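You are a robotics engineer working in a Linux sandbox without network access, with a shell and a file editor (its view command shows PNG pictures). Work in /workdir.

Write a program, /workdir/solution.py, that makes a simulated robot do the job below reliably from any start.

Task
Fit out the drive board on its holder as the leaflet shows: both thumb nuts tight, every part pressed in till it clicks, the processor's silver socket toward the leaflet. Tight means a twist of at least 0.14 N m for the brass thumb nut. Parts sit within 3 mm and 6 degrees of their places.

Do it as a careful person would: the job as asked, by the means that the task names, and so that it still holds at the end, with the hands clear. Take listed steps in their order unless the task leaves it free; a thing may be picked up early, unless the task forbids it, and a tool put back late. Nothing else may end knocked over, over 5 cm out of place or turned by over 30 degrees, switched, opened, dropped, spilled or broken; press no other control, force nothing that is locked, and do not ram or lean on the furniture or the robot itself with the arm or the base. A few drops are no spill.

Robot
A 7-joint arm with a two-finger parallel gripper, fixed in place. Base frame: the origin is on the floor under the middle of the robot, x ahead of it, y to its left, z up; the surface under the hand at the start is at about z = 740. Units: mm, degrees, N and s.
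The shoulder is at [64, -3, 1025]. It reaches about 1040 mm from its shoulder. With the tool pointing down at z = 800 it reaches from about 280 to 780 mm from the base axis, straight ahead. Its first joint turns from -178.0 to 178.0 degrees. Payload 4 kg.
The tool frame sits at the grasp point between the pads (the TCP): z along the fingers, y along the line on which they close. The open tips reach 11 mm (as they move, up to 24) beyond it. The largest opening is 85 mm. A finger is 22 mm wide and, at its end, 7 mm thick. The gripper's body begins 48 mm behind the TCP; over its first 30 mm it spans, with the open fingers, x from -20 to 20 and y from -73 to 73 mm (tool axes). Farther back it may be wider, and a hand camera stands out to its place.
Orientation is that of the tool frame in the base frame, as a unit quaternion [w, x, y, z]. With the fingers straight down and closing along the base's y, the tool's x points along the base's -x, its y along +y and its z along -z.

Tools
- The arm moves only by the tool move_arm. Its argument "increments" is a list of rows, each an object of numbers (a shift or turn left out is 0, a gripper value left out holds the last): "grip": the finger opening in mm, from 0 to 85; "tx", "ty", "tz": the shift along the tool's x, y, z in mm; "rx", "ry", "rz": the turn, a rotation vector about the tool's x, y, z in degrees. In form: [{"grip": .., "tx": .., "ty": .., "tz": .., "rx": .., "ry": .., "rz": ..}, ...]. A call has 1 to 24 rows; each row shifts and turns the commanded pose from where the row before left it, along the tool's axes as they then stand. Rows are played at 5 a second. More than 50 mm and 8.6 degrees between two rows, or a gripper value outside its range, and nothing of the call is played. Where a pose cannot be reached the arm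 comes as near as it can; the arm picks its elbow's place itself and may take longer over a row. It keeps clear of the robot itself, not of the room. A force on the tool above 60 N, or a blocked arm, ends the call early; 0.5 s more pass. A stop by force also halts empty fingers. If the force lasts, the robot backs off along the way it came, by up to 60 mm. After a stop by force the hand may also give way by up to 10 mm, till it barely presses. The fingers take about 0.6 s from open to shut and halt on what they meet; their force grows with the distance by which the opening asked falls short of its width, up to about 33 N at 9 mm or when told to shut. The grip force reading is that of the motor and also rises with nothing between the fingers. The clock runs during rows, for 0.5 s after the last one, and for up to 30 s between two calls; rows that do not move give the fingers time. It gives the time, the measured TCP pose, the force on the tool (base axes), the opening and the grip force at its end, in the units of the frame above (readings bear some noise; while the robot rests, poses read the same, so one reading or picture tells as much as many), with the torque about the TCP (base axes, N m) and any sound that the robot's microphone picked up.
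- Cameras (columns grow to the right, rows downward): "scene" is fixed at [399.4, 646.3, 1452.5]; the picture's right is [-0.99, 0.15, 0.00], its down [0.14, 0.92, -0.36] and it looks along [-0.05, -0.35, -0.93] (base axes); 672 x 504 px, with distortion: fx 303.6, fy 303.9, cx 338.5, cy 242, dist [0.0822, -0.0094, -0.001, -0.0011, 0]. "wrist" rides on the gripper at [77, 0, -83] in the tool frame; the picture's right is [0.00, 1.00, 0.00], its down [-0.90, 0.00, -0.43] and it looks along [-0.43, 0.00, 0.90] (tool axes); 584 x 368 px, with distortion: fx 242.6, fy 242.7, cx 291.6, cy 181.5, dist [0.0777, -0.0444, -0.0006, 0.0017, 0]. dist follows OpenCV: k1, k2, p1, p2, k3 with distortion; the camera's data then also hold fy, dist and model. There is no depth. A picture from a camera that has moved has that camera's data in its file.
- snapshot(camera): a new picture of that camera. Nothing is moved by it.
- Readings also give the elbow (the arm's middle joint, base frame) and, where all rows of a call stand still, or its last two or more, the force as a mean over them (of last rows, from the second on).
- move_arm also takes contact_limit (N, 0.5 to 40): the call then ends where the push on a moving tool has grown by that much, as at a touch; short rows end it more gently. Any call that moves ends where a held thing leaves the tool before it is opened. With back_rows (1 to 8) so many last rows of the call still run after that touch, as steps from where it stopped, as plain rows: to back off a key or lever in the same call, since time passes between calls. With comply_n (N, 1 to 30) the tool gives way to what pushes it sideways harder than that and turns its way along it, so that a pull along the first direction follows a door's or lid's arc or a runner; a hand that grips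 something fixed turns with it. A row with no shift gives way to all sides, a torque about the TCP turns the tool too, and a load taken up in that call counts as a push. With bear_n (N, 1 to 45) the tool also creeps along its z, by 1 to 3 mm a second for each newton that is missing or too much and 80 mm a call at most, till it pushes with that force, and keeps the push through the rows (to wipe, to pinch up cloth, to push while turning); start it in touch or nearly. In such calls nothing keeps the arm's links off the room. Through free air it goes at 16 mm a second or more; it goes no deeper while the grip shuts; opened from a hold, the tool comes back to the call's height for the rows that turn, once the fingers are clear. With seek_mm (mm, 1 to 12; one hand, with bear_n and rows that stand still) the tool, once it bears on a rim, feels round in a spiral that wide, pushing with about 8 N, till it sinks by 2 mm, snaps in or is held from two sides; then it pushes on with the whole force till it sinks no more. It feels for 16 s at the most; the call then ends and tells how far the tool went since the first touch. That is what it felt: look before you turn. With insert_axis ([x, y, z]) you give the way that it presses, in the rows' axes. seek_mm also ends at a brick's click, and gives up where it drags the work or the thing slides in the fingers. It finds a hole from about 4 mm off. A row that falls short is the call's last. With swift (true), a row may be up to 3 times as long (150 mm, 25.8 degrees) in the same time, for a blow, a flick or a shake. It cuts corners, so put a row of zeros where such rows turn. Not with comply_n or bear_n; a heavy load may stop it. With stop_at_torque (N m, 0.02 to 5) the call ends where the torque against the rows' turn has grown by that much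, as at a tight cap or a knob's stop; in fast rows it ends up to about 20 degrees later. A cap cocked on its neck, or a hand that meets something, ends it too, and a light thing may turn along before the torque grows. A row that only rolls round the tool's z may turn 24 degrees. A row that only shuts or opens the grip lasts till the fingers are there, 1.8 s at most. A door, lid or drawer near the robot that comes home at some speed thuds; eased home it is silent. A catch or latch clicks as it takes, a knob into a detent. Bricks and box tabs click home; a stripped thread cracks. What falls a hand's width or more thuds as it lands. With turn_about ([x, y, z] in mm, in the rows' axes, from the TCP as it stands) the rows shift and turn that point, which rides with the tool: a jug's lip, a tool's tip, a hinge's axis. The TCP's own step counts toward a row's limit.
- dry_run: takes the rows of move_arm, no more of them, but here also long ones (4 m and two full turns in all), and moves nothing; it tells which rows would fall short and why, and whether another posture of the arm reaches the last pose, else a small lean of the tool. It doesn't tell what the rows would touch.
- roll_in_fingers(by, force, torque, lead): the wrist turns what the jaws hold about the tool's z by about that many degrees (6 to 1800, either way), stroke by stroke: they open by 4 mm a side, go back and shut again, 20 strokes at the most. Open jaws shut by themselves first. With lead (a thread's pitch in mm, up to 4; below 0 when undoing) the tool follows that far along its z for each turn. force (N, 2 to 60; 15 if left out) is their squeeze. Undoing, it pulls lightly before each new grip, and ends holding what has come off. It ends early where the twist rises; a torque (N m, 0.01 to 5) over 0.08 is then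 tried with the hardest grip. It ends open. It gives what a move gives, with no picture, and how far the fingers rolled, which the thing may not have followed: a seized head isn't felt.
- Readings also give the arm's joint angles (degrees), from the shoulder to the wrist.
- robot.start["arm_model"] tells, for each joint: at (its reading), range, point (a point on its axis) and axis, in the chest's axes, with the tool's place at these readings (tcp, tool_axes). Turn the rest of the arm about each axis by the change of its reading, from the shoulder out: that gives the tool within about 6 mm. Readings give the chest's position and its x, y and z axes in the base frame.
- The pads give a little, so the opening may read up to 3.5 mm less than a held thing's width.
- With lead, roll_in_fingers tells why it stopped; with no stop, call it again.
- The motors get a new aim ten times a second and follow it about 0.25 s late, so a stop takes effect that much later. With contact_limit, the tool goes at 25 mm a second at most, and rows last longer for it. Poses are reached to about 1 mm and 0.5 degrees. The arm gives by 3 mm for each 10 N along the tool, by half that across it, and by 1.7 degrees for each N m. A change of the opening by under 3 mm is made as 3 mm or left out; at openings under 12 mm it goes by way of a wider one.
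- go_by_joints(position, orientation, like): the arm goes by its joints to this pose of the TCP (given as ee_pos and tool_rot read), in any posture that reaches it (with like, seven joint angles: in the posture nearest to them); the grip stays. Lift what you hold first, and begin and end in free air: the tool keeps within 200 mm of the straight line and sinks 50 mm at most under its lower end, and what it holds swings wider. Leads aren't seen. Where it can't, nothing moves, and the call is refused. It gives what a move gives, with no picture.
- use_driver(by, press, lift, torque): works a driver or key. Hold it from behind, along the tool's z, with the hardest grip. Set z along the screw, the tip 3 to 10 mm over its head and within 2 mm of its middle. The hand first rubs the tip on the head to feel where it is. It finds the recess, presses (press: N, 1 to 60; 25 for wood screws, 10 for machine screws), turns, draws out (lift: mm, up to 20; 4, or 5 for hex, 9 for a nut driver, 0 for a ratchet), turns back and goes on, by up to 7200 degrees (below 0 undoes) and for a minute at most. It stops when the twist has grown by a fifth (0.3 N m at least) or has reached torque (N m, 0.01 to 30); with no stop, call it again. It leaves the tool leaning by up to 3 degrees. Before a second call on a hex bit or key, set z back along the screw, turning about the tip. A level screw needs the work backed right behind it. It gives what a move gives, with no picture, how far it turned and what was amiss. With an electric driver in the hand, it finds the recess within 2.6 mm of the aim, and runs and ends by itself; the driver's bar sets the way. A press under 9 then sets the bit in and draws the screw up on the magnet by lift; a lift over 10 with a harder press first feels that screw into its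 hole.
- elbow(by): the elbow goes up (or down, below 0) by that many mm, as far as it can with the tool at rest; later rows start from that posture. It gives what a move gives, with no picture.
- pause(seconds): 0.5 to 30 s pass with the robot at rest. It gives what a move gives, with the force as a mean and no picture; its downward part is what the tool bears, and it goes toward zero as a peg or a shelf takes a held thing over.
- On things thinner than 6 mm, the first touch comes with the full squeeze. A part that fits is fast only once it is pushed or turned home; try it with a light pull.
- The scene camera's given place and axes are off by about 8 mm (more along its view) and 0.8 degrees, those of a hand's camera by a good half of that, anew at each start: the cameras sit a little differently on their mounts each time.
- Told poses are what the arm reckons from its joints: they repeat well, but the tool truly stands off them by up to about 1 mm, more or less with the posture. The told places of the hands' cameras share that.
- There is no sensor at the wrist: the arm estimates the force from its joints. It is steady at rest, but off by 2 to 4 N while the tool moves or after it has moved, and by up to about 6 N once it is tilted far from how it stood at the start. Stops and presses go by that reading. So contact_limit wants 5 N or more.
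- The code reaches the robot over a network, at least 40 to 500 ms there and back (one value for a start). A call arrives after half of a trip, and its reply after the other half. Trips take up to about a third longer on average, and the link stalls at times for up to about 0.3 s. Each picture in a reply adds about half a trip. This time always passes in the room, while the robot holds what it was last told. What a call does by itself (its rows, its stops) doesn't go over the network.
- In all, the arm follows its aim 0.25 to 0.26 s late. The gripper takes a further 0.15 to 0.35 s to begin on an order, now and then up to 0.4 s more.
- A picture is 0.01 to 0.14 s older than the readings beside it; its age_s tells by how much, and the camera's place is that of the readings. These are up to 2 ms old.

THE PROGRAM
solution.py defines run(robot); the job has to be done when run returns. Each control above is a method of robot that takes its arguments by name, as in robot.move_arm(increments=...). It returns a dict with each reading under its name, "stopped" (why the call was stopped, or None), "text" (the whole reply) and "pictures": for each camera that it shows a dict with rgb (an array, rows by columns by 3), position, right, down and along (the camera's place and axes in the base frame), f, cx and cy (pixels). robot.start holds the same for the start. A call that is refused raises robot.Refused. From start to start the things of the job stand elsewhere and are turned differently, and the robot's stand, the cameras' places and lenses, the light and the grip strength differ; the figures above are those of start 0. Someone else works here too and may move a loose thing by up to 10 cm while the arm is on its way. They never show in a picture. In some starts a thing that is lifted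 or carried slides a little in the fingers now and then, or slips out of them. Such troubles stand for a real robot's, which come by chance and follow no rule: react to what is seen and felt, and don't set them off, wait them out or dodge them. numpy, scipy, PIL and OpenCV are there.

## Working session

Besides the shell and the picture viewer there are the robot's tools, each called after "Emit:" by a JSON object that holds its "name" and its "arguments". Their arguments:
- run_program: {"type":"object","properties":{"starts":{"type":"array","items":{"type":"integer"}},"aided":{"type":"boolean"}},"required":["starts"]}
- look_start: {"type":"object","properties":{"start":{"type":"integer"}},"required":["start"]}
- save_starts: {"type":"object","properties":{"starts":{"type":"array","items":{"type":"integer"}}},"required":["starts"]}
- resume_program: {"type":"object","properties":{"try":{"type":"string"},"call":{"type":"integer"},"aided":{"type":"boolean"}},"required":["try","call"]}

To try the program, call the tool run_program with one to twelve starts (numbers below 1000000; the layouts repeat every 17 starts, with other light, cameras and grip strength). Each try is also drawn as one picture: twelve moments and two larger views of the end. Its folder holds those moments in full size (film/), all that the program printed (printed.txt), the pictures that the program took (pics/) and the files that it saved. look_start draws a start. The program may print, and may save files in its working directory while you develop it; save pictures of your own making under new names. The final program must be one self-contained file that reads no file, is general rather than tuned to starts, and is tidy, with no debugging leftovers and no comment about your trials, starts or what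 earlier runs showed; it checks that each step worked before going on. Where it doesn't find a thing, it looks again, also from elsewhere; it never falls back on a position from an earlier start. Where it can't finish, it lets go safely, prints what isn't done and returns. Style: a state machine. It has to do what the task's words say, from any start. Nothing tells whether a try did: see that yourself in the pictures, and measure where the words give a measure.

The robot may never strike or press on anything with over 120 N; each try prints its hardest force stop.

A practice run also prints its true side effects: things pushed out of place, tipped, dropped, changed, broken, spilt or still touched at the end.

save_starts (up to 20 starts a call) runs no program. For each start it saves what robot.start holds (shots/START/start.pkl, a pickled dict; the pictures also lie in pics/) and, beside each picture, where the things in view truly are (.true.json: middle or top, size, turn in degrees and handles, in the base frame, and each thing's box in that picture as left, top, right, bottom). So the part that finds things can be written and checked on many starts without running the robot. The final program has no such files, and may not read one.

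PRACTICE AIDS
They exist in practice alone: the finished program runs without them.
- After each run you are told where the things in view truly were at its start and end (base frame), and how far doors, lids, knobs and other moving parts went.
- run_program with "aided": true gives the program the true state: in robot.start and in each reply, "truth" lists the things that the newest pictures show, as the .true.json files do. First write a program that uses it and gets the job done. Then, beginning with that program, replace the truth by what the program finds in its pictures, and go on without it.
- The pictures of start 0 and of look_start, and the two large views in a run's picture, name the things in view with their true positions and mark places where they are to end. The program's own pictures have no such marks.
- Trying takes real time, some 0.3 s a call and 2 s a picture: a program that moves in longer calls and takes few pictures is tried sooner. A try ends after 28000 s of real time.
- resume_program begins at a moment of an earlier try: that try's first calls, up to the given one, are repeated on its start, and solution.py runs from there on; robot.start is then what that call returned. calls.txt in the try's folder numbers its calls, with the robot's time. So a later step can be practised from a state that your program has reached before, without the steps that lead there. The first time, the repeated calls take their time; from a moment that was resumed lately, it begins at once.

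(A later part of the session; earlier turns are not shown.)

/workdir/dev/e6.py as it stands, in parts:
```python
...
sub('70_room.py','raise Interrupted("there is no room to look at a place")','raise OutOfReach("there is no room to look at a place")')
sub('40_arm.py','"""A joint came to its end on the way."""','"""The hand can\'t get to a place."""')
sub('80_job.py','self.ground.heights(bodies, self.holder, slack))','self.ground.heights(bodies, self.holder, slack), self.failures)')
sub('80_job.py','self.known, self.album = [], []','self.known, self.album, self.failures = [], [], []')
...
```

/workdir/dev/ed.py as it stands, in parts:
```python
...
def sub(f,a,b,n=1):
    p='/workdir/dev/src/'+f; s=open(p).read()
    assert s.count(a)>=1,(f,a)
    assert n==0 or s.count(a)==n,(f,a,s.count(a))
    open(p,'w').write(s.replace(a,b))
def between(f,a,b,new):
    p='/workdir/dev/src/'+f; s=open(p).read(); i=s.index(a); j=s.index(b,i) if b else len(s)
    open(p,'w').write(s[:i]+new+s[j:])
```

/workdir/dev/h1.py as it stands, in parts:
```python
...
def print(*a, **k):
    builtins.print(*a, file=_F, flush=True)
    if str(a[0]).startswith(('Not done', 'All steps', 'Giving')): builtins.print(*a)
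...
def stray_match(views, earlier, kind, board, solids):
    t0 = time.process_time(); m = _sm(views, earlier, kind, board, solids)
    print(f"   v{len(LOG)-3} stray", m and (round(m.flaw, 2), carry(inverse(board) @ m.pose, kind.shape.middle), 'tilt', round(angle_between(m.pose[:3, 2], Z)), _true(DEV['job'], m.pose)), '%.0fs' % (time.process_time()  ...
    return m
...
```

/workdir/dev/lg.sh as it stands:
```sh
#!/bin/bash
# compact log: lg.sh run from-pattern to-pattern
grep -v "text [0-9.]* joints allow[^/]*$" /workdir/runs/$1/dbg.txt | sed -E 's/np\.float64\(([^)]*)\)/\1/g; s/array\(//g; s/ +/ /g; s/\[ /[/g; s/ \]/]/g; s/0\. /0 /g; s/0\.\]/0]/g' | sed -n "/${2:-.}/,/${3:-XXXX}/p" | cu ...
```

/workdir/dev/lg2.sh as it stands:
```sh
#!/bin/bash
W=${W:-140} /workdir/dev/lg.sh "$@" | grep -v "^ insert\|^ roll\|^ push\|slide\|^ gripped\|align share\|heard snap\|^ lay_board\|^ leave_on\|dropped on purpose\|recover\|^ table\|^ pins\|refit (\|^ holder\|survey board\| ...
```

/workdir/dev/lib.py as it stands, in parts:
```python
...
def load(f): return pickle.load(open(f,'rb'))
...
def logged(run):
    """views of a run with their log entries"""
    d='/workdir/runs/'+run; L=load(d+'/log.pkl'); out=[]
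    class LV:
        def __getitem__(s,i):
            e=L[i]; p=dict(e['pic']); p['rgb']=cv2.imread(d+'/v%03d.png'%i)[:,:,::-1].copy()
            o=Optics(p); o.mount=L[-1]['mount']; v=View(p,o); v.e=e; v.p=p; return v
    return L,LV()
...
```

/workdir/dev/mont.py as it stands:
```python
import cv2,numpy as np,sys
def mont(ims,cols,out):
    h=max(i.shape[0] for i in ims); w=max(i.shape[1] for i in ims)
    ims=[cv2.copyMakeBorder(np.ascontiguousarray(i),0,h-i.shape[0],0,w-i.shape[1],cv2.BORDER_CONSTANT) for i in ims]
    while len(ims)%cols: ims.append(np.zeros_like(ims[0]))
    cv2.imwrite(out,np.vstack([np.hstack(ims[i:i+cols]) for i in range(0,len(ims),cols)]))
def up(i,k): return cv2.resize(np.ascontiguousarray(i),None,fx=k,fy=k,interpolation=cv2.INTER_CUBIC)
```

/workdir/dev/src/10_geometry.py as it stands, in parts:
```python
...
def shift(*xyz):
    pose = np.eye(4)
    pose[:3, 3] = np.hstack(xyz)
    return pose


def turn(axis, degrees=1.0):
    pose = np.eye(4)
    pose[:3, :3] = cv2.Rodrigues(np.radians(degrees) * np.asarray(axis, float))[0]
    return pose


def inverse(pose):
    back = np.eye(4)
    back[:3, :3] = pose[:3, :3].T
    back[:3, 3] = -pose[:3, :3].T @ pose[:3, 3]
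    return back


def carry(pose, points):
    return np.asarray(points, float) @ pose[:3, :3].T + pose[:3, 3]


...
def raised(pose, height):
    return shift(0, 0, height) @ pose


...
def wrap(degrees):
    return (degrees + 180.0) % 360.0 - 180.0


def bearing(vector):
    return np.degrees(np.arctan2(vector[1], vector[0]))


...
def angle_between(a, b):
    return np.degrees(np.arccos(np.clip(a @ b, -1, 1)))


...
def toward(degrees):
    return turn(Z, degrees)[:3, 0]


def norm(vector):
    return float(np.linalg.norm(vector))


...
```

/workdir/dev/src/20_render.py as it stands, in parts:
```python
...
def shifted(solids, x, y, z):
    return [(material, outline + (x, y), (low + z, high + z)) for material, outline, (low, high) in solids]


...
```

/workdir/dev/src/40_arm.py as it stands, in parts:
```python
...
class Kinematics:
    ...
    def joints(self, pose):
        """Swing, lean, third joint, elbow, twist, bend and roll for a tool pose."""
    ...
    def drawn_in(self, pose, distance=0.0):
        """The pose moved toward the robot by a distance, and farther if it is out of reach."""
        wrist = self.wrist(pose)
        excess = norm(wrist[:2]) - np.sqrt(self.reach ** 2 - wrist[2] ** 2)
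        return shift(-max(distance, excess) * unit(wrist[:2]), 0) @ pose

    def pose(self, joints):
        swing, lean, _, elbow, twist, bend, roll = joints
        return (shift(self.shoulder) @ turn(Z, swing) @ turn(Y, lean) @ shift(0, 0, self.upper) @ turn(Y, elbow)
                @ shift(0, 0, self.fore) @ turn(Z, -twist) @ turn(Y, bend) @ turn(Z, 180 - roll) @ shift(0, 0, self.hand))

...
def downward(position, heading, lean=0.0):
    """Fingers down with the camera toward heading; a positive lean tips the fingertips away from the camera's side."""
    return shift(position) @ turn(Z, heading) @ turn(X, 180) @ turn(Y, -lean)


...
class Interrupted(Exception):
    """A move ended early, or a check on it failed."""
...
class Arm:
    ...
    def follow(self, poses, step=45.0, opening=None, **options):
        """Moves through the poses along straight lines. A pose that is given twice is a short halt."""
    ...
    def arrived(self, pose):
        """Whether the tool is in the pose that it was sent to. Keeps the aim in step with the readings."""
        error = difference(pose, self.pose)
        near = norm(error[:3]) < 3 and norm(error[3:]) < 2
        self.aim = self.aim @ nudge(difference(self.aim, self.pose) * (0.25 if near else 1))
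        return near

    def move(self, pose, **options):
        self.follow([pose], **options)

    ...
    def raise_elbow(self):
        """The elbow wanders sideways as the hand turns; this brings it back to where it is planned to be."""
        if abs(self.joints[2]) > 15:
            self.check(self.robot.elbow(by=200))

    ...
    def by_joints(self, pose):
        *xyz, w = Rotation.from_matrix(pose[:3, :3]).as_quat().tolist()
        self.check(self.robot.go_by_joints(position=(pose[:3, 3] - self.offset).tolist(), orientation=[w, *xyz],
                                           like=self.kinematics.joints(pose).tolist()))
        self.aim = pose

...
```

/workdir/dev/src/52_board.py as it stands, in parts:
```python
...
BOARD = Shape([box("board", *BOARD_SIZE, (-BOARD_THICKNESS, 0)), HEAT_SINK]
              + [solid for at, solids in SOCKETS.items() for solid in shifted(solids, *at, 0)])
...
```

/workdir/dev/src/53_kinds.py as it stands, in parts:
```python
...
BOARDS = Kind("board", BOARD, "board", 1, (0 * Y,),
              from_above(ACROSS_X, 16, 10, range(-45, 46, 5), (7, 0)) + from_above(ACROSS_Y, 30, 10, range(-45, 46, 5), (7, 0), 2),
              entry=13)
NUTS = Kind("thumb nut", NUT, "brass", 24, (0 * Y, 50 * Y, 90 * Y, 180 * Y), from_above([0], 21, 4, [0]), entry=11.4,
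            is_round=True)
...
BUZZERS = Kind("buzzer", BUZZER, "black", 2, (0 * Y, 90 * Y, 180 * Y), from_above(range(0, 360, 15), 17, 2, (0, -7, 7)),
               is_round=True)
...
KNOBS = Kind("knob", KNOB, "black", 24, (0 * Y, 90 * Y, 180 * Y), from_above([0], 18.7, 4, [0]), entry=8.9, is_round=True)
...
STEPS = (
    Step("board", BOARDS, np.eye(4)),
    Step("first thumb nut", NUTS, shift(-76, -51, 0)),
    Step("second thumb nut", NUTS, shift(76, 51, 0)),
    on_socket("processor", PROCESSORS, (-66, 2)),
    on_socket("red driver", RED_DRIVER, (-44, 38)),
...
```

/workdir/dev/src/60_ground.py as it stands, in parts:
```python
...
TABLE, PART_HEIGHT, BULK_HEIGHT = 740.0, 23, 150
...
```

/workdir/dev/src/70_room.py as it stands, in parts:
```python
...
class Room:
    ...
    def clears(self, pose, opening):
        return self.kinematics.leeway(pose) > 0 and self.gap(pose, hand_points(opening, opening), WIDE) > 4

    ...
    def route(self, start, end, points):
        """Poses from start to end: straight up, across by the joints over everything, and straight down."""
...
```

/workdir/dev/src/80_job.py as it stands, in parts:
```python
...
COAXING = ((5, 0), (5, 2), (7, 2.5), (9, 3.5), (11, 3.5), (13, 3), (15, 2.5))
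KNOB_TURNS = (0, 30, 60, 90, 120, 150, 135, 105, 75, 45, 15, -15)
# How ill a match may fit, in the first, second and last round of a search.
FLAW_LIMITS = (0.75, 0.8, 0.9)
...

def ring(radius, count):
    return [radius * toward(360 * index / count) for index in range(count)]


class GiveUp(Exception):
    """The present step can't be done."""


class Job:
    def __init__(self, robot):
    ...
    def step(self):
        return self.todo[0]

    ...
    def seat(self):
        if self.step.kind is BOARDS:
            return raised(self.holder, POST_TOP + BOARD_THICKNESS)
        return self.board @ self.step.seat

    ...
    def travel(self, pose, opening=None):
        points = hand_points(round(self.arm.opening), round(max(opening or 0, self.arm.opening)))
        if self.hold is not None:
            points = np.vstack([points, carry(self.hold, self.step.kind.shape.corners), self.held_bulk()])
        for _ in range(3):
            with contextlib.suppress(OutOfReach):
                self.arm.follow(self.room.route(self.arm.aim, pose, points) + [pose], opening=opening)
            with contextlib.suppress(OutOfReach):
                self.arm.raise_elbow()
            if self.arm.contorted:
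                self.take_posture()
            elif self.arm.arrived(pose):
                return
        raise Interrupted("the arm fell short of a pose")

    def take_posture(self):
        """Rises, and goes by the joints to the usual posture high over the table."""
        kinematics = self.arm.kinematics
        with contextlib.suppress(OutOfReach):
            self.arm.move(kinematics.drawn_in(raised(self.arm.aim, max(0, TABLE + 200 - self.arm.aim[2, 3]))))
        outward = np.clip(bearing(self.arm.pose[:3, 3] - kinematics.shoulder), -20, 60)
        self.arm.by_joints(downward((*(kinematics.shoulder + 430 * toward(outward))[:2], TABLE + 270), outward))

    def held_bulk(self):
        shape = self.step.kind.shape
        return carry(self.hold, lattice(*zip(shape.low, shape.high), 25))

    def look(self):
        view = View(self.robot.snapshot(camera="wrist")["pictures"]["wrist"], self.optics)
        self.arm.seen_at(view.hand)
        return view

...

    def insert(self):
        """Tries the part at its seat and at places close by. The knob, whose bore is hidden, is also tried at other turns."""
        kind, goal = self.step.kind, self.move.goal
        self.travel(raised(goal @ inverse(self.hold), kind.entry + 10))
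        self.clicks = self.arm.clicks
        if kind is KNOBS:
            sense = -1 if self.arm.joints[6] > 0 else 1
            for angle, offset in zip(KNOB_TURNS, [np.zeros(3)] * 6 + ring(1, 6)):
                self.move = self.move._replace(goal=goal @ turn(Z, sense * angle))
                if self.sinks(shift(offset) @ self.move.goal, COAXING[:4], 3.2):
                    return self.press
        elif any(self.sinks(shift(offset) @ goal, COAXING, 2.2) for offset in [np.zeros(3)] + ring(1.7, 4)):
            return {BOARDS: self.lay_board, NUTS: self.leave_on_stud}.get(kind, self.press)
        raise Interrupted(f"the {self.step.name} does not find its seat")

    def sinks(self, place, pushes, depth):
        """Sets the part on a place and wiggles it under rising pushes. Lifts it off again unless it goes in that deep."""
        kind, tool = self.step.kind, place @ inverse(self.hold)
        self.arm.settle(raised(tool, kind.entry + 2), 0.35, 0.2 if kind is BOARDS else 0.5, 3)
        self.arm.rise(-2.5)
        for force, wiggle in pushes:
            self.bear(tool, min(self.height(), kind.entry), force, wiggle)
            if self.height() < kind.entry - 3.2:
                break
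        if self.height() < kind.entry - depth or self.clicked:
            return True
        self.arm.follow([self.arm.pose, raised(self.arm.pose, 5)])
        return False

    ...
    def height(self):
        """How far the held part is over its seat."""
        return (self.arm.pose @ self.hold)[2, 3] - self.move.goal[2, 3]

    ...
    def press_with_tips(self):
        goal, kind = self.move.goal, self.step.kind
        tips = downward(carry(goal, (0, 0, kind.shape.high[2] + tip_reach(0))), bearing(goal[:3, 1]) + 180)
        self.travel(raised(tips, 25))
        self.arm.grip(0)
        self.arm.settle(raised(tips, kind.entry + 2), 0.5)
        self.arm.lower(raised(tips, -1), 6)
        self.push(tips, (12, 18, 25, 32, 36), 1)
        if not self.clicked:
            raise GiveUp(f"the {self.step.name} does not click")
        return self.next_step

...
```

```bash
cd /workdir/dev; cat lib.py ed.py; python3 - <<'E'
import pickle,numpy as np
L=pickle.load(open('../runs/048_start64/log.pkl','rb'))
for i in range(175,184):
    e=L[i]; print(i,e['name'],e['t'],[(t['centre'],t['yaw'],t['tilt']) for t in e['truth'] if 'buzzer' in t['name']])
E
```

```text
import glob,pickle,os,sys,time,json
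for _f in sorted(glob.glob('/workdir/dev/src/*.py')): exec(compile(open(_f).read(),_f,'exec'))
from scipy.optimize import least_squares
from mont import mont,up
np.set_printoptions(suppress=True,precision=2,linewidth=170)
def told_cam(p):
    R=np.array([p['right'],p['down'],p['along']],float).T; u,_,vt=np.linalg.svd(R)
    T=np.eye(4); T[:3,:3]=u@vt; T[:3,3]=p['position']; return T
def told_tool(p):
    q=p['tool_rot']; T=np.eye(4); T[:3,:3]=Rotation.from_quat([*q[1:],q[0]]).as_matrix(); T[:3,3]=p['ee_pos']; return T
NOM=shift(76.8,0,-83.3)@turn(Y,-25.5)@turn(Z,90)
def norm_img(rgb):
    im=rgb.astype(np.float32); s=im[:200:3,::3].reshape(-1,3)
    l=s.mean(1); sat=(s.max(1)-s.min(1))/(l+1)
    ok=(l>0.6*np.percentile(l,95))&(sat<0.3)
    return im/np.median(s[ok],0)
def show(patch,k=5):
    h,w=patch.image.shape[:2]
    model=patch.image-patch.residual.reshape(h,w,3)
    im=np.hstack([patch.image,model,0.7+patch.residual.reshape(h,w,3)*1.5])
    return up(np.clip(im*170,0,255).astype(np.uint8)[:,:,::-1],k)
MOUNT0=shift(3.29,2.99,-5.88)@NOM@turn([-0.13,-0.18,0.17])
def lens_of(p,d=(-0.29,-0.79,-1.08)):
    l=Lens(p); l.focal=l.focal+d[0]; l.centre=l.centre+d[1:3]; return l
def cam0(p): return told_cam(p)@inverse(NOM)@MOUNT0
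def load(f): return pickle.load(open(f,'rb'))
def ortho(im,lens,pose,xr,yr,z,k):
    xs=np.arange(xr[0],xr[1],1/k); ys=np.arange(yr[1],yr[0],-1/k); gx,gy=np.meshgrid(xs,ys)
    u=lens.project(carry(pose,np.dstack([gx,gy,gx*0+z]))).astype(np.float32)
    o=cv2.remap(im,u,None,cv2.INTER_CUBIC); o[u[...,1]>215]=0; return o
def fit_shape(make,q,views,pose0,free=None,iters=12,step=0.25,margin=9,per_view=0.25,out=None,posefn=None,npose=0,gap0=3):
    """make(q)->Shape; views: sights; pose = posefn(q) or pose0. Each view may shift by per_view mm (sigma)."""
    q=np.array(q,float); free=list(range(len(q))) if free is None else free
    PF=posefn or (lambda q:pose0)
    off=np.zeros((len(views),2)); q0=q.copy()
    def pv(k,q,o): return shift(views[k].eye[:2,:3].T@o)@PF(q)
    for it in range(iters):
        sh=make(q); n=len(free); N=n+2*len(views); A=np.zeros((N,N)); b=np.zeros(N); cost=0; pts=[]
        var=[]
        for i in free:
            d=np.zeros(len(q)); d[i]=step; var.append([(make(q+s*d),q+s*d) for s in (1,-1)])
        for k,v in enumerate(views):
            pt=Patch(v,sh,pv(k,q,off[k]),margin)
            if not pt.usable: continue
            cost+=pt.compare(pv(k,q,off[k]),gap0 if it<iters/2 else 1.5); pts.append(pt)
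            def dr(s,pose): return pt.window.painted([(s,v.eye@pose)]+pt.others,pt.order,pt.colours,pt.background).reshape(-1,3)
            S=[(dr(a[0],pv(k,a[1],off[k]))-dr(c[0],pv(k,c[1],off[k])))/(2*step) for a,c in var]
            S+=[(dr(sh,pv(k,q,off[k]+e))-dr(sh,pv(k,q,off[k]-e)))/0.5 for e in np.eye(2)*0.25]
            S=np.stack(S,-1); W=(S/(1+pt.errors[:,None,None])).reshape(-1,n+2)/MISFIT**2
            idx=list(range(n))+[n+2*k,n+2*k+1]
            A[np.ix_(idx,idx)]+=W.T@S.reshape(-1,n+2); b[idx]+=W.T@pt.residual.ravel()
        A[n:,n:]+=np.eye(N-n)/per_view**2; b[n:]-=off.ravel()/per_view**2
        A[:n,:n]+=np.eye(n)*2; b[:n]-=0.3*(q-q0)[free]
        d=np.linalg.solve(A,b)*1.3; d=np.clip(d,-0.8,0.8); q[free]+=d[:n]; off+=d[n:].reshape(-1,2)
    print('cost',round(cost),'q',q.round(2),'off',np.abs(off).mean().round(2))
    return q,pts
RUNS={s:glob.glob(f'/workdir/runs/02[345]_start{s}')[0] for s in range(17)}
def views_of(s,pre,optics=None):
    P=[load(f) for f in sorted(glob.glob(f'{RUNS[s]}/{pre}[0-9]*.pkl'))]; o=optics or Optics(P[0]); V=[View(p,o) for p in P]
    for v,p in zip(V,P): v.p=p
    return V
def bgr(im,k=170): return np.clip(im*k,0,255).astype(np.uint8)[:,:,::-1]

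def optics_of(s):
    o=Optics(load(RUNS[s]+'/s0.pkl')); o.mount,H=load(f'/workdir/dev/cal_{s}.pkl'); return o,H
KINDS={'nut':NUTS,'processor':PROCESSORS,'red':RED_DRIVER,'purple':PURPLE_DRIVER,'white':WHITE_DRIVER,'relay':RELAYS,'buzzer':BUZZERS,'fuse':FUSES,'terminal':TERMINALS,'knob':KNOBS}
def kind_of(name): return next((k for n,k in KINDS.items() if n in name),None)

def logged(run):
    """views of a run with their log entries"""
    d='/workdir/runs/'+run; L=load(d+'/log.pkl'); out=[]
    class LV:
        def __getitem__(s,i):
            e=L[i]; p=dict(e['pic']); p['rgb']=cv2.imread(d+'/v%03d.png'%i)[:,:,::-1].copy()
            o=Optics(p); o.mount=L[-1]['mount']; v=View(p,o); v.e=e; v.p=p; return v
    return L,LV()
def lab(im,t):
    im=np.ascontiguousarray(im); cv2.putText(im,str(t),(2,12),0,0.42,(0,0,255),1); return im
def grid(ims,n):
    h=max(i.shape[0] for i in ims); w=max(i.shape[1] for i in ims)
    ims=[cv2.copyMakeBorder(i,0,h-i.shape[0],0,w-i.shape[1],0) for i in ims]; ims+=[ims[0]*0]*(-len(ims)%n)
    return np.vstack([np.hstack(ims[i:i+n]) for i in range(0,len(ims),n)])

def kin():
    return Kinematics(load(sorted(glob.glob('/workdir/shots/*/start.pkl'))[0]))
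def ground_upto(L,V,n):
    g=Ground(); H=L[n]['holder']
    for i in range(n+1):
        e=L[i]
        if e['name'] in ('look_over_table','examine','leads','plan') or (e['name']=='measure_holder' and i<13):
            b=[(HOLDER,H)]+([(BOARD,e['board'])] if e['board'] is not None else [])
            g.add(V[i],b); g.wipe(HOLDER,H,4)
        if e['board'] is not None: g.wipe(BOARD,e['board'],6)
    return g
import sys
def sub(f,a,b,n=1):
    p='/workdir/dev/src/'+f; s=open(p).read()
    assert s.count(a)>=1,(f,a)
    assert n==0 or s.count(a)==n,(f,a,s.count(a))
    open(p,'w').write(s.replace(a,b))
def between(f,a,b,new):
    p='/workdir/dev/src/'+f; s=open(p).read(); i=s.index(a); j=s.index(b,i) if b else len(s)
    open(p,'w').write(s[:i]+new+s[j:])
175 examine 1805.9 [([519.0, 243.0, 749.0], 135.0, 0)]
176 plan 1814.7 [([519.0, 243.0, 749.0], 135.0, 0)]
177 pick 1821.4 [([519.0, 243.0, 749.0], 135.0, 0)]
178 read_pins 1832.7 [([571.0, 269.0, 844.0], 91.0, 39)]
179 pick 1847.6 [([520.0, 242.0, 749.0], 147.0, 0)]
180 pick 1860.8 [([520.0, 242.0, 749.0], 147.0, 1)]
181 align 1873.5 [([622.0, 168.0, 818.0], -78.0, 0)]
182 look_over_board 2017.2 [([616.0, 124.0, 777.0], -83.0, 0)]
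183 look_over_board 2022.3 [([616.0, 124.0, 777.0], -83.0, 0)]
```

```bash
cd /workdir/dev; cat > t34.py <<'E'
from lib import *
for d in sorted(glob.glob('/workdir/runs/0[34]*_start*/log.pkl')):
    try: L=load(d)
    except Exception: continue
    out=[]
    for i,e in enumerate(L):
        if e['name']=='align' and e['step']==7 and e['truth']:
            t=[t for t in e['truth'] if 'buzzer' in t['name']]
            j=max(k for k in range(i) if L[k]['name']=='pick' and L[k]['hold'] is None)
            tj=[t for t in L[j]['truth'] if 'buzzer' in t['name']]
            if t and tj and L[j]['part'] is not None:
                out.append((round(wrap(2*(t[0]['yaw']-90))/2), round(wrap(2*(tj[0]['yaw']-bearing(L[j]['part'][:3,0])))/2)))
    if out: print(d.split('/')[3],out, end='; ')
E
python3 t34.py
```

```text
037_start2 [(46, 47), (45, 45)]; 037_start7 [(-77, 13), (-76, 14)]; 039_start51 [(0, 0)]; 039_start52 [(1, 0)]; 039_start55 [(0, 0)]; 039_start56 [(-1, 0)]; 039_start57 [(0, 0)]; 039_start59 [(0, -1)]; 039_start60 [(0, 0)]; 039_start61 [(1, 0)]; 039_start62 [(1, 0)]; 039_start64 [(0, 0)]; 039_start65 [(-1, -1)]; 046_start51 [(1, 1)]; 046_start53 [(0, 0)]; 046_start55 [(0, 0)]; 046_start57 [(1, 1)]; 046_start58 [(2, 2)]; 046_start59 [(0, 0), (0, 1), (1, 2)]; 046_start61 [(0, 0)]; 046_start62 [(-1, -1)]; 048_start51 [(0, -1)]; 048_start52 [(0, 0)]; 048_start53 [(-5, -5)]; 048_start54 [(-1, -1)]; 048_start55 [(0, 0)]; 048_start56 [(-2, -2)]; 048_start63 [(1, 1)]; 048_start64 [(12, 11)]; 048_start65 [(-5, -6)]; 048_start66 [(0, 0)]; 048_start67 [(2, 1)]; 
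```

```bash
cd /workdir/dev; cat > t35.py <<'E'
from lib import *
import re,collections
D=collections.defaultdict(list)
ent={s.name:s.kind.entry for s in STEPS}
for d in sorted(glob.glob('/workdir/runs/0[34]*_start*/dbg.txt')):
    if int(d.split('/')[3][:3])<39: continue
    name=None
    for l in open(d):
        m=re.search(r'plan (.*): FIT',l)
        if m: name=m.group(1)
        m=re.search(r'insert 5 0 at \[(.*?)\]',l)
        if m and name: D[name].append(float(m.group(1).split()[2])-ent[name])
for k,v in D.items(): print(k,ent[k],len(v),np.percentile(v,[0,10,50,90]).round(1),np.sort(v)[-6:].round(1))
E
python3 t35.py
```

```text
board 13 51 [-4.7 -3.8 -3.1 -2.6] [-2.6 -2.5 -2.4 -2.3 -2.3 -1.5]
first thumb nut 11.4 45 [-4.  -2.9 -2.1 -1.6] [-1.6 -1.6 -1.5 -1.5 -1.4 -1.3]
second thumb nut 11.4 30 [-4.  -3.8 -2.3 -1.7] [-1.7 -1.7 -1.7 -1.5 -1.3 -1.3]
processor 6.6 25 [-1.2 -1.  -0.7 -0.4] [-0.5 -0.5 -0.4 -0.4 -0.4 -0.3]
red driver 6.4 29 [-4.6 -4.4 -2.5 -1.7] [-1.8 -1.7 -1.7 -1.6 -1.5 -0.9]
purple driver 6.4 39 [-4.7 -3.9 -2.5  5.6] [-1.2  5.6  5.7  5.8  6.4 12.2]
white driver 6.4 32 [-4.7 -4.1 -2.5 -1.8] [-1.8 -1.8 -1.8 -1.7 -1.5 -1.1]
buzzer 6.0 52 [-4.  -3.2 -1.4  4.4] [4.4 4.5 4.5 4.5 4.6 4.6]
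relay 6.6 37 [-1.4 -1.1 -0.8  0.6] [-0.5 -0.1  1.6  3.5  4.2  4.2]
fuse 6.9 28 [-2.6 -2.  -1.5 -0.9] [-1.1 -1.  -0.9 -0.9 -0.8 -0.5]
first terminal block 7.9 38 [-3.8 -3.4 -1.9 -1.2] [-1.3 -1.3 -1.1 -1.  -0.9 -0.8]
second terminal block 7.9 32 [-4.1 -3.6 -2.4 -1. ] [-1.3 -1.1 -1.  -0.8 -0.7 -0.7]
knob 8.9 123 [-3.8 -2.9 -1.4 -0.6] [-0.2 -0.2 -0.1  0.1  0.2  0.4]
```

```bash
cd /workdir/dev; grep -l "insert 5 0 at \[[^]]* 1[0-9]\.[0-9]*\] F" ../runs/0[34]*/dbg.txt | while read f; do awk '/plan .*FIT/{n=$0} /insert 5 0 at/{ if (n ~ /buzzer|relay/) {s=$0; sub(/.*at \[/,"",s); sub(/\].*/,"",s); split(s,a," "); if (a[3]>8) print FILENAME, substr(n,1,30), a[3]}}' $f; done | awk '{print $1,$2,$4}' | uniq -c; W=170 ./lg.sh 048_start66 "Fitted: second thumb" "Giving up" | head -40
```

```text
      5 ../runs/046_start59/dbg.txt [1840] buzzer:
      5 ../runs/046_start59/dbg.txt [2072] buzzer:
      4 ../runs/046_start59/dbg.txt [2310] buzzer:
      3 ../runs/046_start61/dbg.txt [2645] relay:
      1 ../runs/048_start66/dbg.txt [2268] relay:
Fitted: second thumb nut
 v74 want processor at [517.96 166.3]: ('processor', 0.32, 'up', [0., 0., 1.]))
[693] plan processor: FIT c-0 w17.8 lean -0>-0 from [517.75 166.98] to [572.36 460.74]
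 v75 refit ([-0.06, 0.38, 0 , 0 , 0 , -0.02]), 'err [1.1 -0.07 0] yaw -165.0 tilt 0') flaw 0.43
 v76 slide -0.1 tilt -0
 gripped 18.0 17 [-0 -0.01 -0.09 -0.07 0 0]
DROP processor [613.18 397.66 827.11]
Interrupted: dropped on purpose
[721 v77] recover processor
 v77 stray (0.79, [-5.83, 34.11, 15.1]), 'tilt', 2, 'err [-7.43 2.62 -0.31] yaw -107.0 tilt 0') 10s
 v89 want processor at [666.56 268.7]: ('white driver', 0.4, 'up', [-0.97, 0 , -0.22]))
 v90 want processor at [796.12 366.85]: ('processor', 1.27, 'up', [0., 0., 1.]))
Giving up: the processor is not to be seen
```

```bash
cd /workdir/dev; cat src/67_strays.py src/66_recognise.py
```

```text
# ---------------------------------------------------------------------------
# Finding a part that has fallen on the board, from pictures taken before and after
# ---------------------------------------------------------------------------

class Overlay(Patch):
    """A patch whose background is an earlier picture. The known bodies show in that already, so they only hide the shape."""

    def __init__(self, sight, backdrop, shape, spot, fine):
        cube = lattice(*[(-1, 1)] * 3, 2) * (norm(shape.high - shape.low) / 2 + 3) * (1, 1, 0.5)
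        super().__init__(sight, shape, shift(spot), 2, fine, cube)
        self.background = self.window.cut(backdrop)

    def ordered(self, pose):
        order, count = super().ordered(pose)
        return [(ring, paint if paint <= len(self.shape.materials) else 0) for ring, paint in order], count


def backdrop_for(view, earlier, height):
    """An earlier picture from nearly the same place, brought into line with a view for things at that height."""
    rows, columns = np.mgrid[:view.lens.height, :view.lens.width]
    pixels = earlier.pixels(view.points(np.dstack([columns, rows]), height)).reshape(*rows.shape, 2)
    image = cv2.remap(earlier.image, pixels.astype(np.float32), None, cv2.INTER_CUBIC, borderMode=cv2.BORDER_REPLICATE)
    return image * np.median((view.image / np.maximum(image, 0.02))[:FREE_ROWS], axis=(0, 1))


def changed_spot(views, backdrops, board):
    """The point over the holder where the views differ most from their backdrops, and by how much (0 to 1)."""
    points = carry(board, lattice((-106, 106), (-78, 78), (-8, 36), 2))
    votes = []
    for view, backdrop in zip(views, backdrops):
        change = np.linalg.norm(cv2.GaussianBlur(view.image - backdrop, (0, 0), 1), axis=2)
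        change = cv2.GaussianBlur(np.clip((change - 0.05) / 0.15, 0, 1) * view.busy, (0, 0), 5)
        columns, rows = np.clip(view.pixels(points).round(), 0, (view.lens.width - 1, FREE_ROWS)).astype(int).T
        votes.append(change[rows, columns])
    votes = np.mean(votes, axis=0)
    return points[votes.argmax()], votes.max()


def stray_match(views, earlier, kind, board, solids):
    """The best match for a part that lies on the board in the views but not in the earlier ones. solids: what stands there."""
    backdrops = [backdrop_for(view, before, board[2, 3] + 4) for view, before in zip(views, earlier)]
    spot, change = changed_spot(views, backdrops, board)
    if change < 0.15:
        return None
    near = carry(inverse(board), spot)[:2]
    hiding = Shape([("black", outline, heights) for _, outline, heights in solids if heights[1] - heights[0] > 1
                    and (outline.min(0) < near + 28).all() and (outline.max(0) > near - 28).all()] or solids[:1])

    def overlays(softness, fine, bodies):
        def soft(image):
            return cv2.GaussianBlur(image, (0, 0), softness)
        patches = [Overlay(view.sight(bodies)._replace(image=soft(view.image), blur=np.hypot(view.optics.blur, softness)),
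                           soft(backdrop), kind.shape, spot, fine) for view, backdrop in zip(views, backdrops)]
        return [patch for patch in patches if patch.usable]

    def fitted(patches, poses, steps):
        bare = sum(patch.compare(shift(spot + 2000 * X)) for patch in patches)
        poses = [refine(patches, pose, np.eye(6), (None,) * steps)[0] for pose in poses]
        return sorted((Match(sum(patch.compare(pose) for patch in patches) / bare, kind, pose) for pose in poses),
                      key=lambda match: match.flaw)

    starts = [shift(spot) @ turn(Z, yaw) @ placed(rest, np.zeros(3)) @ shift(-kind.shape.middle)
              for rest in kind.rests for yaw in range(0, 360, 30)]
    rough = fitted(overlays(1.2, 2, ()), starts, 7)
    return fitted(overlays(0.3, 3, [(hiding, board)]), [match.pose for match in rough[:8]], 10)[0]


# ---------------------------------------------------------------------------
# Recognising a part on the table
# ---------------------------------------------------------------------------

FLAT = np.eye(6)[[0, 1, 5]]
Match = namedtuple("Match", "flaw kind pose")


def on_end(pose):
    return abs(pose[2, 2]) > 0.99


def freedom_on_table(kind, pose):
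    return FLAT[:2] if kind.is_round and on_end(pose) else FLAT


def surroundings(sight, shape, spot, radius, fine):
    cube = np.array(list(itertools.product((-radius, radius), (-radius, radius), (0, 20))))
    return Patch(sight, shape, shift(spot), 3, fine, cube)


def polish(views, bodies, kind, pose):
    """Fits a part that rests on the table to the views."""
    patches = [Patch(view.sight(bodies), kind.shape, pose, 11) for view in views]
    patches = [patch for patch in patches if patch.usable]
    return refine(patches, pose, freedom_on_table(kind, pose), (4, 3, 2.5, 2, 1.5, 1.5))[0] if patches else pose


def judge(views, bodies, spot, entries):
    """Matches for (kind, pose) entries, the best first.

    The flaw is the share of the thing's colours left unexplained, plus the share of its detail outside the outline."""
    flaws, away = np.zeros(len(entries)), shift(spot + 2000 * X)
    for view in views:
        patches = [surroundings(view.sight(bodies), kind.shape, spot, 27, 3) for kind, _ in entries]
        first = patches[0]
        if not first.usable:
            return []
        first.compare(away, 0)
        covered = first.window.cut(view.silhouette([(kind.shape, pose) for kind, pose in entries]))
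        busy = first.window.cut(view.busy) & first.open
        background = fill_in(first.image, first.open & ~grown(busy, 1.5), 2.5)
        _, labels = cv2.connectedComponents((covered | busy).astype(np.uint8))
        region = grown(np.isin(labels, labels[covered]), 2.5) & grown(covered, 10)
        grey = first.image.mean(2)
        detail = np.clip(abs(cv2.GaussianBlur(grey, (0, 0), 0.7) - cv2.GaussianBlur(grey, (0, 0), 1.8)) - 0.012, 0, 0.03)
        detail *= region & ~grown(~first.open, 2)

        def misfit(patch, pose):
            patch.background = background
            patch.compare(pose)
            return np.log1p(patch.errors[region.ravel()]).sum()

        bare = misfit(first, away) + 1
        for index, (patch, (_, pose)) in enumerate(zip(patches, entries)):
            flaws[index] += misfit(patch, pose) / bare + detail[~grown(patch.cover > 0.3, 3)].sum() / (detail.sum() + 0.1)
    return sorted((Match(flaw / len(views), *entry) for flaw, entry in zip(flaws, entries)), key=lambda match: match.flaw)


def likely_poses(view, bodies, kind, spot, rests, count):
    """The poses of a part of that kind, lying near the spot on one of these sides, that suit the picture best."""
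    sight = view.sight(bodies)
    soft = sight._replace(image=cv2.GaussianBlur(sight.image, (0, 0), 1.4), blur=np.hypot(sight.blur, 1.4))
    patch = surroundings(soft, kind.shape, spot, norm(kind.shape.high - kind.shape.low) / 2 + 3, 2)
    if not patch.usable:
        return []
    patch.background = fill_in(patch.window.cut(sight.image), ~grown(patch.window.cut(view.busy), 2), 4)
    found = []
    for rest in rests:
        span = 360 if not on_end(rest) else 1 if kind.is_round else 360 // kind.turns
        trials = []
        for yaw in range(0, span, 30):
            pose = shift(spot) @ turn(Z, yaw) @ rest
            pose, _ = refine([patch], pose, freedom_on_table(kind, pose), (None,) * 4)
            trials.append((patch.compare(pose), pose))
        distinct = []
        for _, pose in sorted(trials, key=lambda trial: trial[0]):
            if len(distinct) < count and all(norm(difference(pose, other)[3:]) > 25 for other in distinct):
                distinct.append(pose)
        found += [(kind, polish([view], bodies, kind, pose)) for pose in distinct]
    return found


def recognise(view, bodies, spot, kind, rivals, expected=None, handled=False):
    """Matches for what lies at a spot, the best first: a part of that kind on any side, or a rival on its usual side.

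    A part that has not been handled yet is unlikely to lie on another side."""
    entries = (likely_poses(view, bodies, kind, spot, kind.rests[:2], 3) + likely_poses(view, bodies, kind, spot, kind.rests[2:], 1)
               + [entry for rival in rivals for entry in likely_poses(view, bodies, rival, spot, rival.rests[:1], 1)])
    if expected is not None:
        entries.append((kind, polish([view], bodies, kind, expected)))
    matches = judge([view], bodies, spot, entries) if entries else []
    return sorted(matches, key=lambda match: match.flaw * (1 if lies_as_usual(match) else 1.15 if handled else 1.6))


def lies_as_usual(match):
    return match.kind.slant(match.pose) < 5 or match.kind.same_side(match.pose, match.kind.rests[0])


def fingers_at(opening):
    tip = tip_reach(opening)
    return Shape([box("finger", 2 * PAD, (side * opening / 2, side * (opening / 2 + 6.5)), (tip - 37.5, tip)) for side in (-1, 1)])


def held_pose(view, shape, hold, opening):
    """Fits a held part's pose in the tool's frame, for a slide and a tilt between the pads."""
    sight = Sight(1.7 * view.image, view.lens, inverse(view.optics.mount), view.optics.blur, [(fingers_at(opening), np.eye(4))])
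    return refine([Patch(sight, shape, hold, 16)], hold, np.eye(6)[[0, 1, 4]], (8, 6, 5, 4, 3, 2, 1.5, 1.5), (2, 30, 0.5))[0]


def turn_of_pins(view, hold, opening):
    """The turn of a held buzzer about its axis, from the dark lines of its pins, and how well these match (up to 1)."""
    optics, yaws = view.optics, np.arange(0, 180, 2)
    eye = inverse(optics.mount)
    pose = eye @ held_pose(view, BUZZER, hold, opening)
    window = Window(optics.lens, optics.lens.project(carry(pose, BUZZER.corners)), 6, optics.blur)

    def cover(bodies, materials):
        names = [name for shape, _ in bodies for name in shape.materials]
        return window.coverage(bodies, *drawing_order(bodies))[..., 1:] @ np.isin(names, materials).astype(np.float32)

    pins = [cover([(THIN_PINNED_BUZZER, pose @ turn(Z, yaw))], ["steel"]) for yaw in yaws]
    solid = cover([(BUZZER, pose), (fingers_at(opening), eye)], ["black", "gold", "finger"])
    free = (~grown(solid > 0.5, 1.5)).astype(np.float32)
    zone = grown(np.max(pins, axis=0) > 0.05, 1) & (free > 0)

    def lines(image):
        level = cv2.GaussianBlur(image * free, (0, 1), 2.5) / (cv2.GaussianBlur(free, (0, 1), 2.5) + 1e-6)
        return unit((image - level)[zone])

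    dark = -window.cut(view.image).mean(2)
    templates = np.array([lines(drawn) for drawn in pins])
    matches = np.max([templates @ lines(cv2.warpAffine(dark, np.float32([[1, 0, across], [0, 1, along]]), dark.shape[::-1],
                                                       flags=cv2.INTER_CUBIC, borderMode=cv2.BORDER_REPLICATE))
                      - 0.05 * across ** 2 for across in np.linspace(-1, 1, 9) for along in (-1, -0.5, 0, 0.5, 1)], axis=0)
    return yaws[matches.argmax()], matches.max()
```

```bash
cd /workdir/dev; cat t30.py | head -40; ls ../runs | cut -d_ -f1 | uniq -c | tail -8
```

```text
from lib import *
for run in ('046_start61','046_start60'):
    L,V=logged(run); H=L[-1]['holder']; seen={}
    for i,e in enumerate(L):
        for t in e['truth'] or []:
            if kind_of(t['name']) is None or 'camera' in t['name'] or 'button' in t['name']:
                c=np.array(t['centre'])
                if t['name'] not in seen or norm(seen[t['name']]-c)>5:
                    print(run,i,e['name'],round(e['t']),t['name'],(c-[*H[:2,3],740]).round(),t.get('size')); seen[t['name']]=c
      1 041
      8 042
      3 043
      3 044
      3 045
     12 046
      1 047
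     12 048
```

```bash
cd /workdir/dev; cat > t36.py <<'E'
from lib import *
import multiprocessing as mp
KEY = {'thumb nut': 'nut', 'fuse': 'yellow fuse', 'red driver': 'red motor', 'purple driver': 'purple motor', 'white driver': 'white motor', 'terminal block': 'terminal', 'relay': 'orange relay'}
def cases():
    for d in sorted(glob.glob('/workdir/runs/04[68]_start*')):
        run=d.split('/')[-1]; L=load(d+'/log.pkl'); alb=None
        for i,e in enumerate(L):
            if e['name']=='look_over_board' and L[i-1]['name']!='look_over_board' : alb=i
            if e['name']=='check_board' and L[i-1]['name']!='check_board' and i+2<len(L) and L[i+2]['name']=='check_board' and alb and all(L[alb+k]['name']=='look_over_board' for k in range(3)):
                k=STEPS[e['step']].kind
                def T(j): return [t for jj in range(j,j+3) for t in L[jj]['truth'] if KEY.get(k.name,k.name) in t['name']]
                old=[np.array(t['centre']) for t in T(alb)]
                on=[t for t in T(i) if t['centre'][2]>755 and (abs(carry(inverse(e['board']),np.array(t['centre']))[:2])<(106,78)).all() and all(norm(t['centre']-o)>2 for o in old)]
                yield run,i,alb,(on[0] if on else None)
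def one(c):
    run,i,alb,t=c; L,V=logged(run); e=L[i]; k=STEPS[e['step']].kind
    st={tuple(s.seat[:2,3].astype(int)):shifted(s.kind.shape.solids,*s.seat[:3,3]) for s in STEPS[1:e['step']]}
    m=stray_match([V[i+j] for j in range(3)],[V[alb+j] for j in range(3)],k,e['board'],BOARD.solids+sum(st.values(),[]))
    if m is None: return run,i,k.name,t is not None,None,None,None
    c=carry(m.pose,k.shape.middle)
    return run,i,k.name,t is not None,round(float(m.flaw),2),t and round(float(norm((c-t['centre']-(0.5,-0.3,0))*(1,1,0.5))),1),t and round(abs(angle_between(m.pose[:3,2],Z)-t['tilt']))
if __name__=='__main__':
    C=list(cases()); print(len(C),sum(c[3] is not None for c in C))
    with mp.Pool(2) as p: R=p.map(one,C,1)
    pickle.dump(R,open(sys.argv[1],'wb'))
E
export OMP_NUM_THREADS=1; time timeout 570 python3 - <<'E'
import sys; sys.argv=['x','s0.pkl']
exec(open('/workdir/dev/t36.py').read().split("if __name__")[0])
C=list(cases()); print(len(C),sum(c[3] is not None for c in C))
E
nohup python3 t36.py s0.pkl > s0.log 2>&1 &
```

```text
297 100
real	0m1.657s
user	0m1.126s
sys	0m0.086s
```

```bash
cd /workdir/dev; sleep 3; cp -r src src_old7; python3 - <<'E'
from ed import *
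between('80_job.py','''        for _ in range(3):
            with contextlib.suppress(OutOfReach):
                self.arm.follow(self.room.route''','    def held_bulk','''        for _ in range(3):
            if self.arm.contorted:
                self.take_posture(pose)
            with contextlib.suppress(OutOfReach):
                self.arm.follow(self.room.route(self.arm.aim, pose, points) + [pose], opening=opening)
                self.arm.raise_elbow()
            if self.arm.arrived(pose) and abs(self.arm.joints[4]) < 165:
                return
        raise Interrupted("the arm fell short of a pose")

    def take_posture(self, *onward):
        """Rises, and goes by the joints to the usual posture high over the table, above the onward pose if it can."""
        kinematics = self.arm.kinematics

        def aloft(pose):
            return kinematics.drawn_in(raised(pose, max(0, TABLE + 210 - pose[2, 3])))

        with contextlib.suppress(OutOfReach):
            self.arm.move(aloft(self.arm.aim))
        outward = np.clip(bearing(self.arm.pose[:3, 3] - kinematics.shoulder), -20, 60)
        poses = [aloft(pose) for pose in onward if self.room.clears(raised(aloft(pose), -50), 85)]
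        poses += [downward((*(kinematics.shoulder + distance * toward(outward))[:2], TABLE + 270), outward) for distance in (430, 520)]
        for pose in poses:
            with contextlib.suppress(self.robot.Refused):
                return self.arm.by_joints(pose)

''')
sub('40_arm.py','if abs(self.joints[2]) > 15:','if abs(self.joints[2]) > 15 and self.joints[5] > 15:')
between('80_job.py','    def insert(self):','    def sinks','''    def insert(self):
        """Tries the part at its seat and at places close by; a round one, whose turn is less sure, also at other turns."""
        kind, goal = self.step.kind, self.move.goal
        self.travel(raised(goal @ inverse(self.hold), kind.entry + 10))
        self.clicks = self.arm.clicks
        sense = -1 if self.arm.joints[6] > 0 else 1
        pushes, depth = (COAXING[:4], 3.2) if kind is KNOBS else (COAXING, 2.2)
        for angle, offset in TRIES.get(kind, USUAL_TRIES):
            self.move = self.move._replace(goal=goal @ turn(Z, sense * angle))
            if self.sinks(shift(offset) @ self.move.goal, pushes, depth):
                return {BOARDS: self.lay_board, NUTS: self.leave_on_stud}.get(kind, self.press)
        raise Interrupted(f"the {self.step.name} does not find its seat")

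''')
sub('80_job.py','''            if self.height() < kind.entry - 3.2:
                break
''','''            if self.height() > kind.entry + 3:
                raise Interrupted(f"something is in the way of the {self.step.name}")
            if self.height() < kind.entry - 3.2:
                break
''')
sub('80_job.py','KNOB_TURNS = (0, 30, 60, 90, 120, 150, 135, 105, 75, 45, 15, -15)\n','')
sub('80_job.py','''def ring(radius, count):
    return [radius * toward(360 * index / count) for index in range(count)]
''','''def ring(radius, count):
    return [radius * toward(360 * index / count) for index in range(count)]


# The turns and level shifts at which a part is tried at its seat.
USUAL_TRIES = [(0, offset) for offset in ring(0, 1) + ring(1.7, 4)]
TRIES = {BUZZERS: list(zip((0, 11, -11), ring(0, 3))) + USUAL_TRIES[1:],
         KNOBS: list(zip((0, 30, 60, 90, 120, 150, 135, 105, 75, 45, 15, -15), ring(0, 6) + ring(1, 6)))}
''')
sub('80_job.py','raise GiveUp(f"the {self.step.name} does not click")','raise Interrupted(f"the {self.step.name} does not click")')
E
sed -i 's/before=lambda job: DEV\[.t.\] > 0 and print(.   POSTURE/before=lambda job, *a: DEV["t"] > 0 and print('"'"'   POSTURE/' h1.py; grep POSTURE h1.py; W=170 ./lg2.sh 048_start51 "Fitted: processor" "Giving up" | head -30;  W=170 ./lg2.sh 048_start53 "Fitted: fuse" | grep -v POSTURE | head -70
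```

```text
_wrap(Job, 'take_posture', before=lambda job, *a: DEV["t"] > 0 and print('   POSTURE', DEV['t'], job.arm.pose[:3, 3], job.arm.joints, job.arm.kinematics.joints(job.arm.pose).round()))
Fitted: processor
 POSTURE 1073.2 [454.11 199.68 872.81] [71.1 25.8 37.4 133.6 -71.6 -7. 32.7] [43. 23. 0 132. 96. 23. -134.]
Interrupted: it found no way there; nothing moved
 v89 want red driver at [600.03 -80.28]: ('red driver', 0.28, 'up', [-0.97, 0 , -0.22]))
[1092] plan red driver: put c24 w20.3 lean -59>44 from [599.89 -85.86] to [580 -40]
DROP red driver [600.85 -60.45 805.64]
 v95 want red driver at [521.3 21.1]: ('terminal block', 0.08, 'up', [0., -1., 0]))
 v96 want red driver at [565.97 -115.58]: ('red driver', 0.34, 'up', [-0.97, 0 , -0.22]))
 second [0.42, 0.83] [-0.97 0 -0.22] err [0.44 0.89 0.38] yaw 133.0 tilt 103
Giving up: there is no way to take the red driver
Fitted: fuse
Interrupted: the arm fell short of a pose
 v230 want terminal block at [762.21 206.86]: ('terminal block', 0.13, 'up', [0., -1., 0]))
[3141] plan first terminal block: put c12 w20.7 lean 10>10 from [760.08 204.35] to [700.16 36.9]
DROP first terminal block [742.09 129.55 849.12]
 v253 want terminal block at [589.22 -33.98]: ('terminal block', 0.06, 'up', [0., -1., 0]))
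 second [0.08, 0.4] [0 -1. 0] err [-0.06 0.71 0] yaw 101.0 tilt 90
[3286] plan first terminal block: put c11 w20.7 lean 10>10 from [585.9 -34.86] to [578.97 -22.92]
 v257 want terminal block at [579.6 -19.56]: ('terminal block', 0.12, 'up', [0., -1., 0]))
[3316] plan first terminal block: put c8 w20.7 lean -46>44 from [578.53 -22.55] to [580 -20]
 v260 want terminal block at [579.8 -20.27]: ('terminal block', 0.2, 'up', [0., 0., 1.]))
[3360] plan first terminal block: FIT c-1 w11.9 lean -0>0 from [579.74 -20.15] to [574.69 227.22]
Fitted: first terminal block
Interrupted: the arm fell short of a pose
 v265 want terminal block at [797.88 353.36]: ('knob', 0.07, 'up', [0., 0., 1.]))
 v266 want terminal block at [797.05 354.54]: ('knob', 0.07, 'up', [0., 0., 1.]))
 v267 want terminal block at [857.77 232.96]: ('terminal block', 1.22, 'up', [0., -1., 0]))
 v269 want terminal block at [857.15 224.54]: ('terminal block', 1.17, 'up', [0., -1., 0]))
Giving up: the second terminal block is not to be seen
Fitted: second terminal block
Interrupted: the arm fell short of a pose
 v311 want knob at [797.72 353.46]: ('knob', 0.07, 'up', [0., 0., 1.]))
[3781] plan knob: put c10 w18.5 lean 20>20 from [796.29 354.94] to [660 360]
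 v314 want knob at [660 360]: ('knob', 0.05, 'up', [0., 0., 1.]))
[3818] plan knob: FIT c-2 w18.7 lean -0>0 from [660.58 359.33] to [577.27 153.32]
DROP knob [605.75 188.34 824.24]
 v317 want knob at [606.05 188.54]: ('knob', 1.0, 'up', [0., 0., 1.]))
 v320 want knob at [695. 224.]: ('knob', 3.94, 'up', [-1., 0., 0]))
 v321 want knob at [701. 109.]: ('knob', 1.41, 'up', [-1., 0., 0]))
 v322 want knob at [604. 92.]: ('knob', 1.27, 'up', [-1., 0., 0]))
 v323 want knob at [650 90]: ('knob', 1.74, 'up', [-1., 0., 0]))
 v324 want knob at [544. 156.]: ('knob', 2.47, 'up', [-1., 0., 0]))
 v325 want knob at [545. 222.]: ('knob', 1.32, 'up', [-1., 0., 0]))
 v326 want knob at [697. 258.]: ('knob', 3.75, 'up', [-1., 0., 0]))
 v327 want knob at [545. 265.]: ('knob', 3.18, 'up', [-1., 0., 0]))
 v328 want knob at [565. 93.]: ('knob', 1.12, 'up', [-1., 0., 0]))
 v329 want knob at [815. 196.]: ('knob', 1.61, 'up', [-1., 0., 0]))
 v330 want knob at [840 373.]: ('white driver', 1.33, 'up', [-0.97, 0 , -0.22]))
 v331 want knob at [843. 38.]: ('terminal block', 1.22, 'up', [0., -1., 0]))
 v332 want knob at [583. -159.]: ('white driver', 0.94, 'up', [-0.97, 0 , -0.22]))
 v333 want knob at [539. -154.]: ('thumb nut', 1.93, 'up', [0., 0., 1.]))
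 v334 want knob at [674. -136.]: ('terminal block', 0.89, 'up', [0., -1., 0]))
 v335 want knob at [644. -178.]: ('terminal block', 1.17, 'up', [0., -1., 0]))
 v348 want knob at [697. 250]: ('knob', 2.88, 'up', [-1., 0., 0]))
 v349 want knob at [662. 300]: ('knob', 2.95, 'up', [0., 0., 1.]))
 v350 want knob at [590 92.]: ('knob', 0.99, 'up', [-1., 0., 0]))
 v351 want knob at [544. 156.]: ('knob', 3.51, 'up', [-1., 0., 0]))
 v352 want knob at [587. 301.]: ('knob', 2.25, 'up', [0., 0., 1.]))
 v353 want knob at [544. 266.]: ('knob', 3.52, 'up', [-1., 0., 0]))
 v354 want knob at [818. 258.]: ('knob', 1.29, 'up', [-1., 0., 0]))
 v355 want knob at [544. 211.]: ('knob', 1.44, 'up', [0., 0., 1.]))
 v356 want knob at [818. 224.]: ('knob', 1.59, 'up', [0., 0., 1.]))
 v357 want knob at [693. 104.]: ('knob', 1.1, 'up', [-1., 0., 0]))
 v358 want knob at [815. 187.]: ('knob', 1.63, 'up', [-1., 0., 0]))
 v359 want knob at [734. 99.]: ('knob', 0.97, 'up', [-1., 0., 0]))
 v360 want knob at [820 384.]: ('knob', 1.33, 'up', [-1., 0., 0]))
 v361 want knob at [820 293.]: ('knob', 1.52, 'up', [-1., 0., 0]))
 v362 want knob at [498. -24.]: ('knob', 6.61, 'up', [-1., 0., 0]))
 v363 want knob at [494. 437.]: ('knob', 9.41, 'up', [-1., 0., 0]))
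 v373 want knob at [544. 155.]: ('knob', 4.57, 'up', [-1., 0., 0]))
 v374 want knob at [545. 213.]: ('knob', 1.22, 'up', [-1., 0., 0]))
 v375 want knob at [693. 276.]: ('knob', 4.17, 'up', [-1., 0., 0]))
 v376 want knob at [698. 225.]: ('knob', 3.48, 'up', [-1., 0., 0]))
 v377 want knob at [820 258.]: ('knob', 1.8, 'up', [-1., 0., 0]))
 v378 want knob at [598. 93.]: ('knob', 1.0, 'up', [-1., 0., 0]))
 v379 want knob at [543. 116.]: ('knob', 1.93, 'up', [-1., 0., 0]))
 v380 want knob at [544. 268.]: ('knob', 2.68, 'up', [-1., 0., 0]))
 v381 want knob at [821. 385.]: ('knob', 1.24, 'up', [-1., 0., 0]))
 v382 want knob at [564. 92.]: ('knob', 1.1, 'up', [-1., 0., 0]))
 v383 want knob at [663. 440]: ('knob', 10.79, 'up', [-1., 0., 0]))
```

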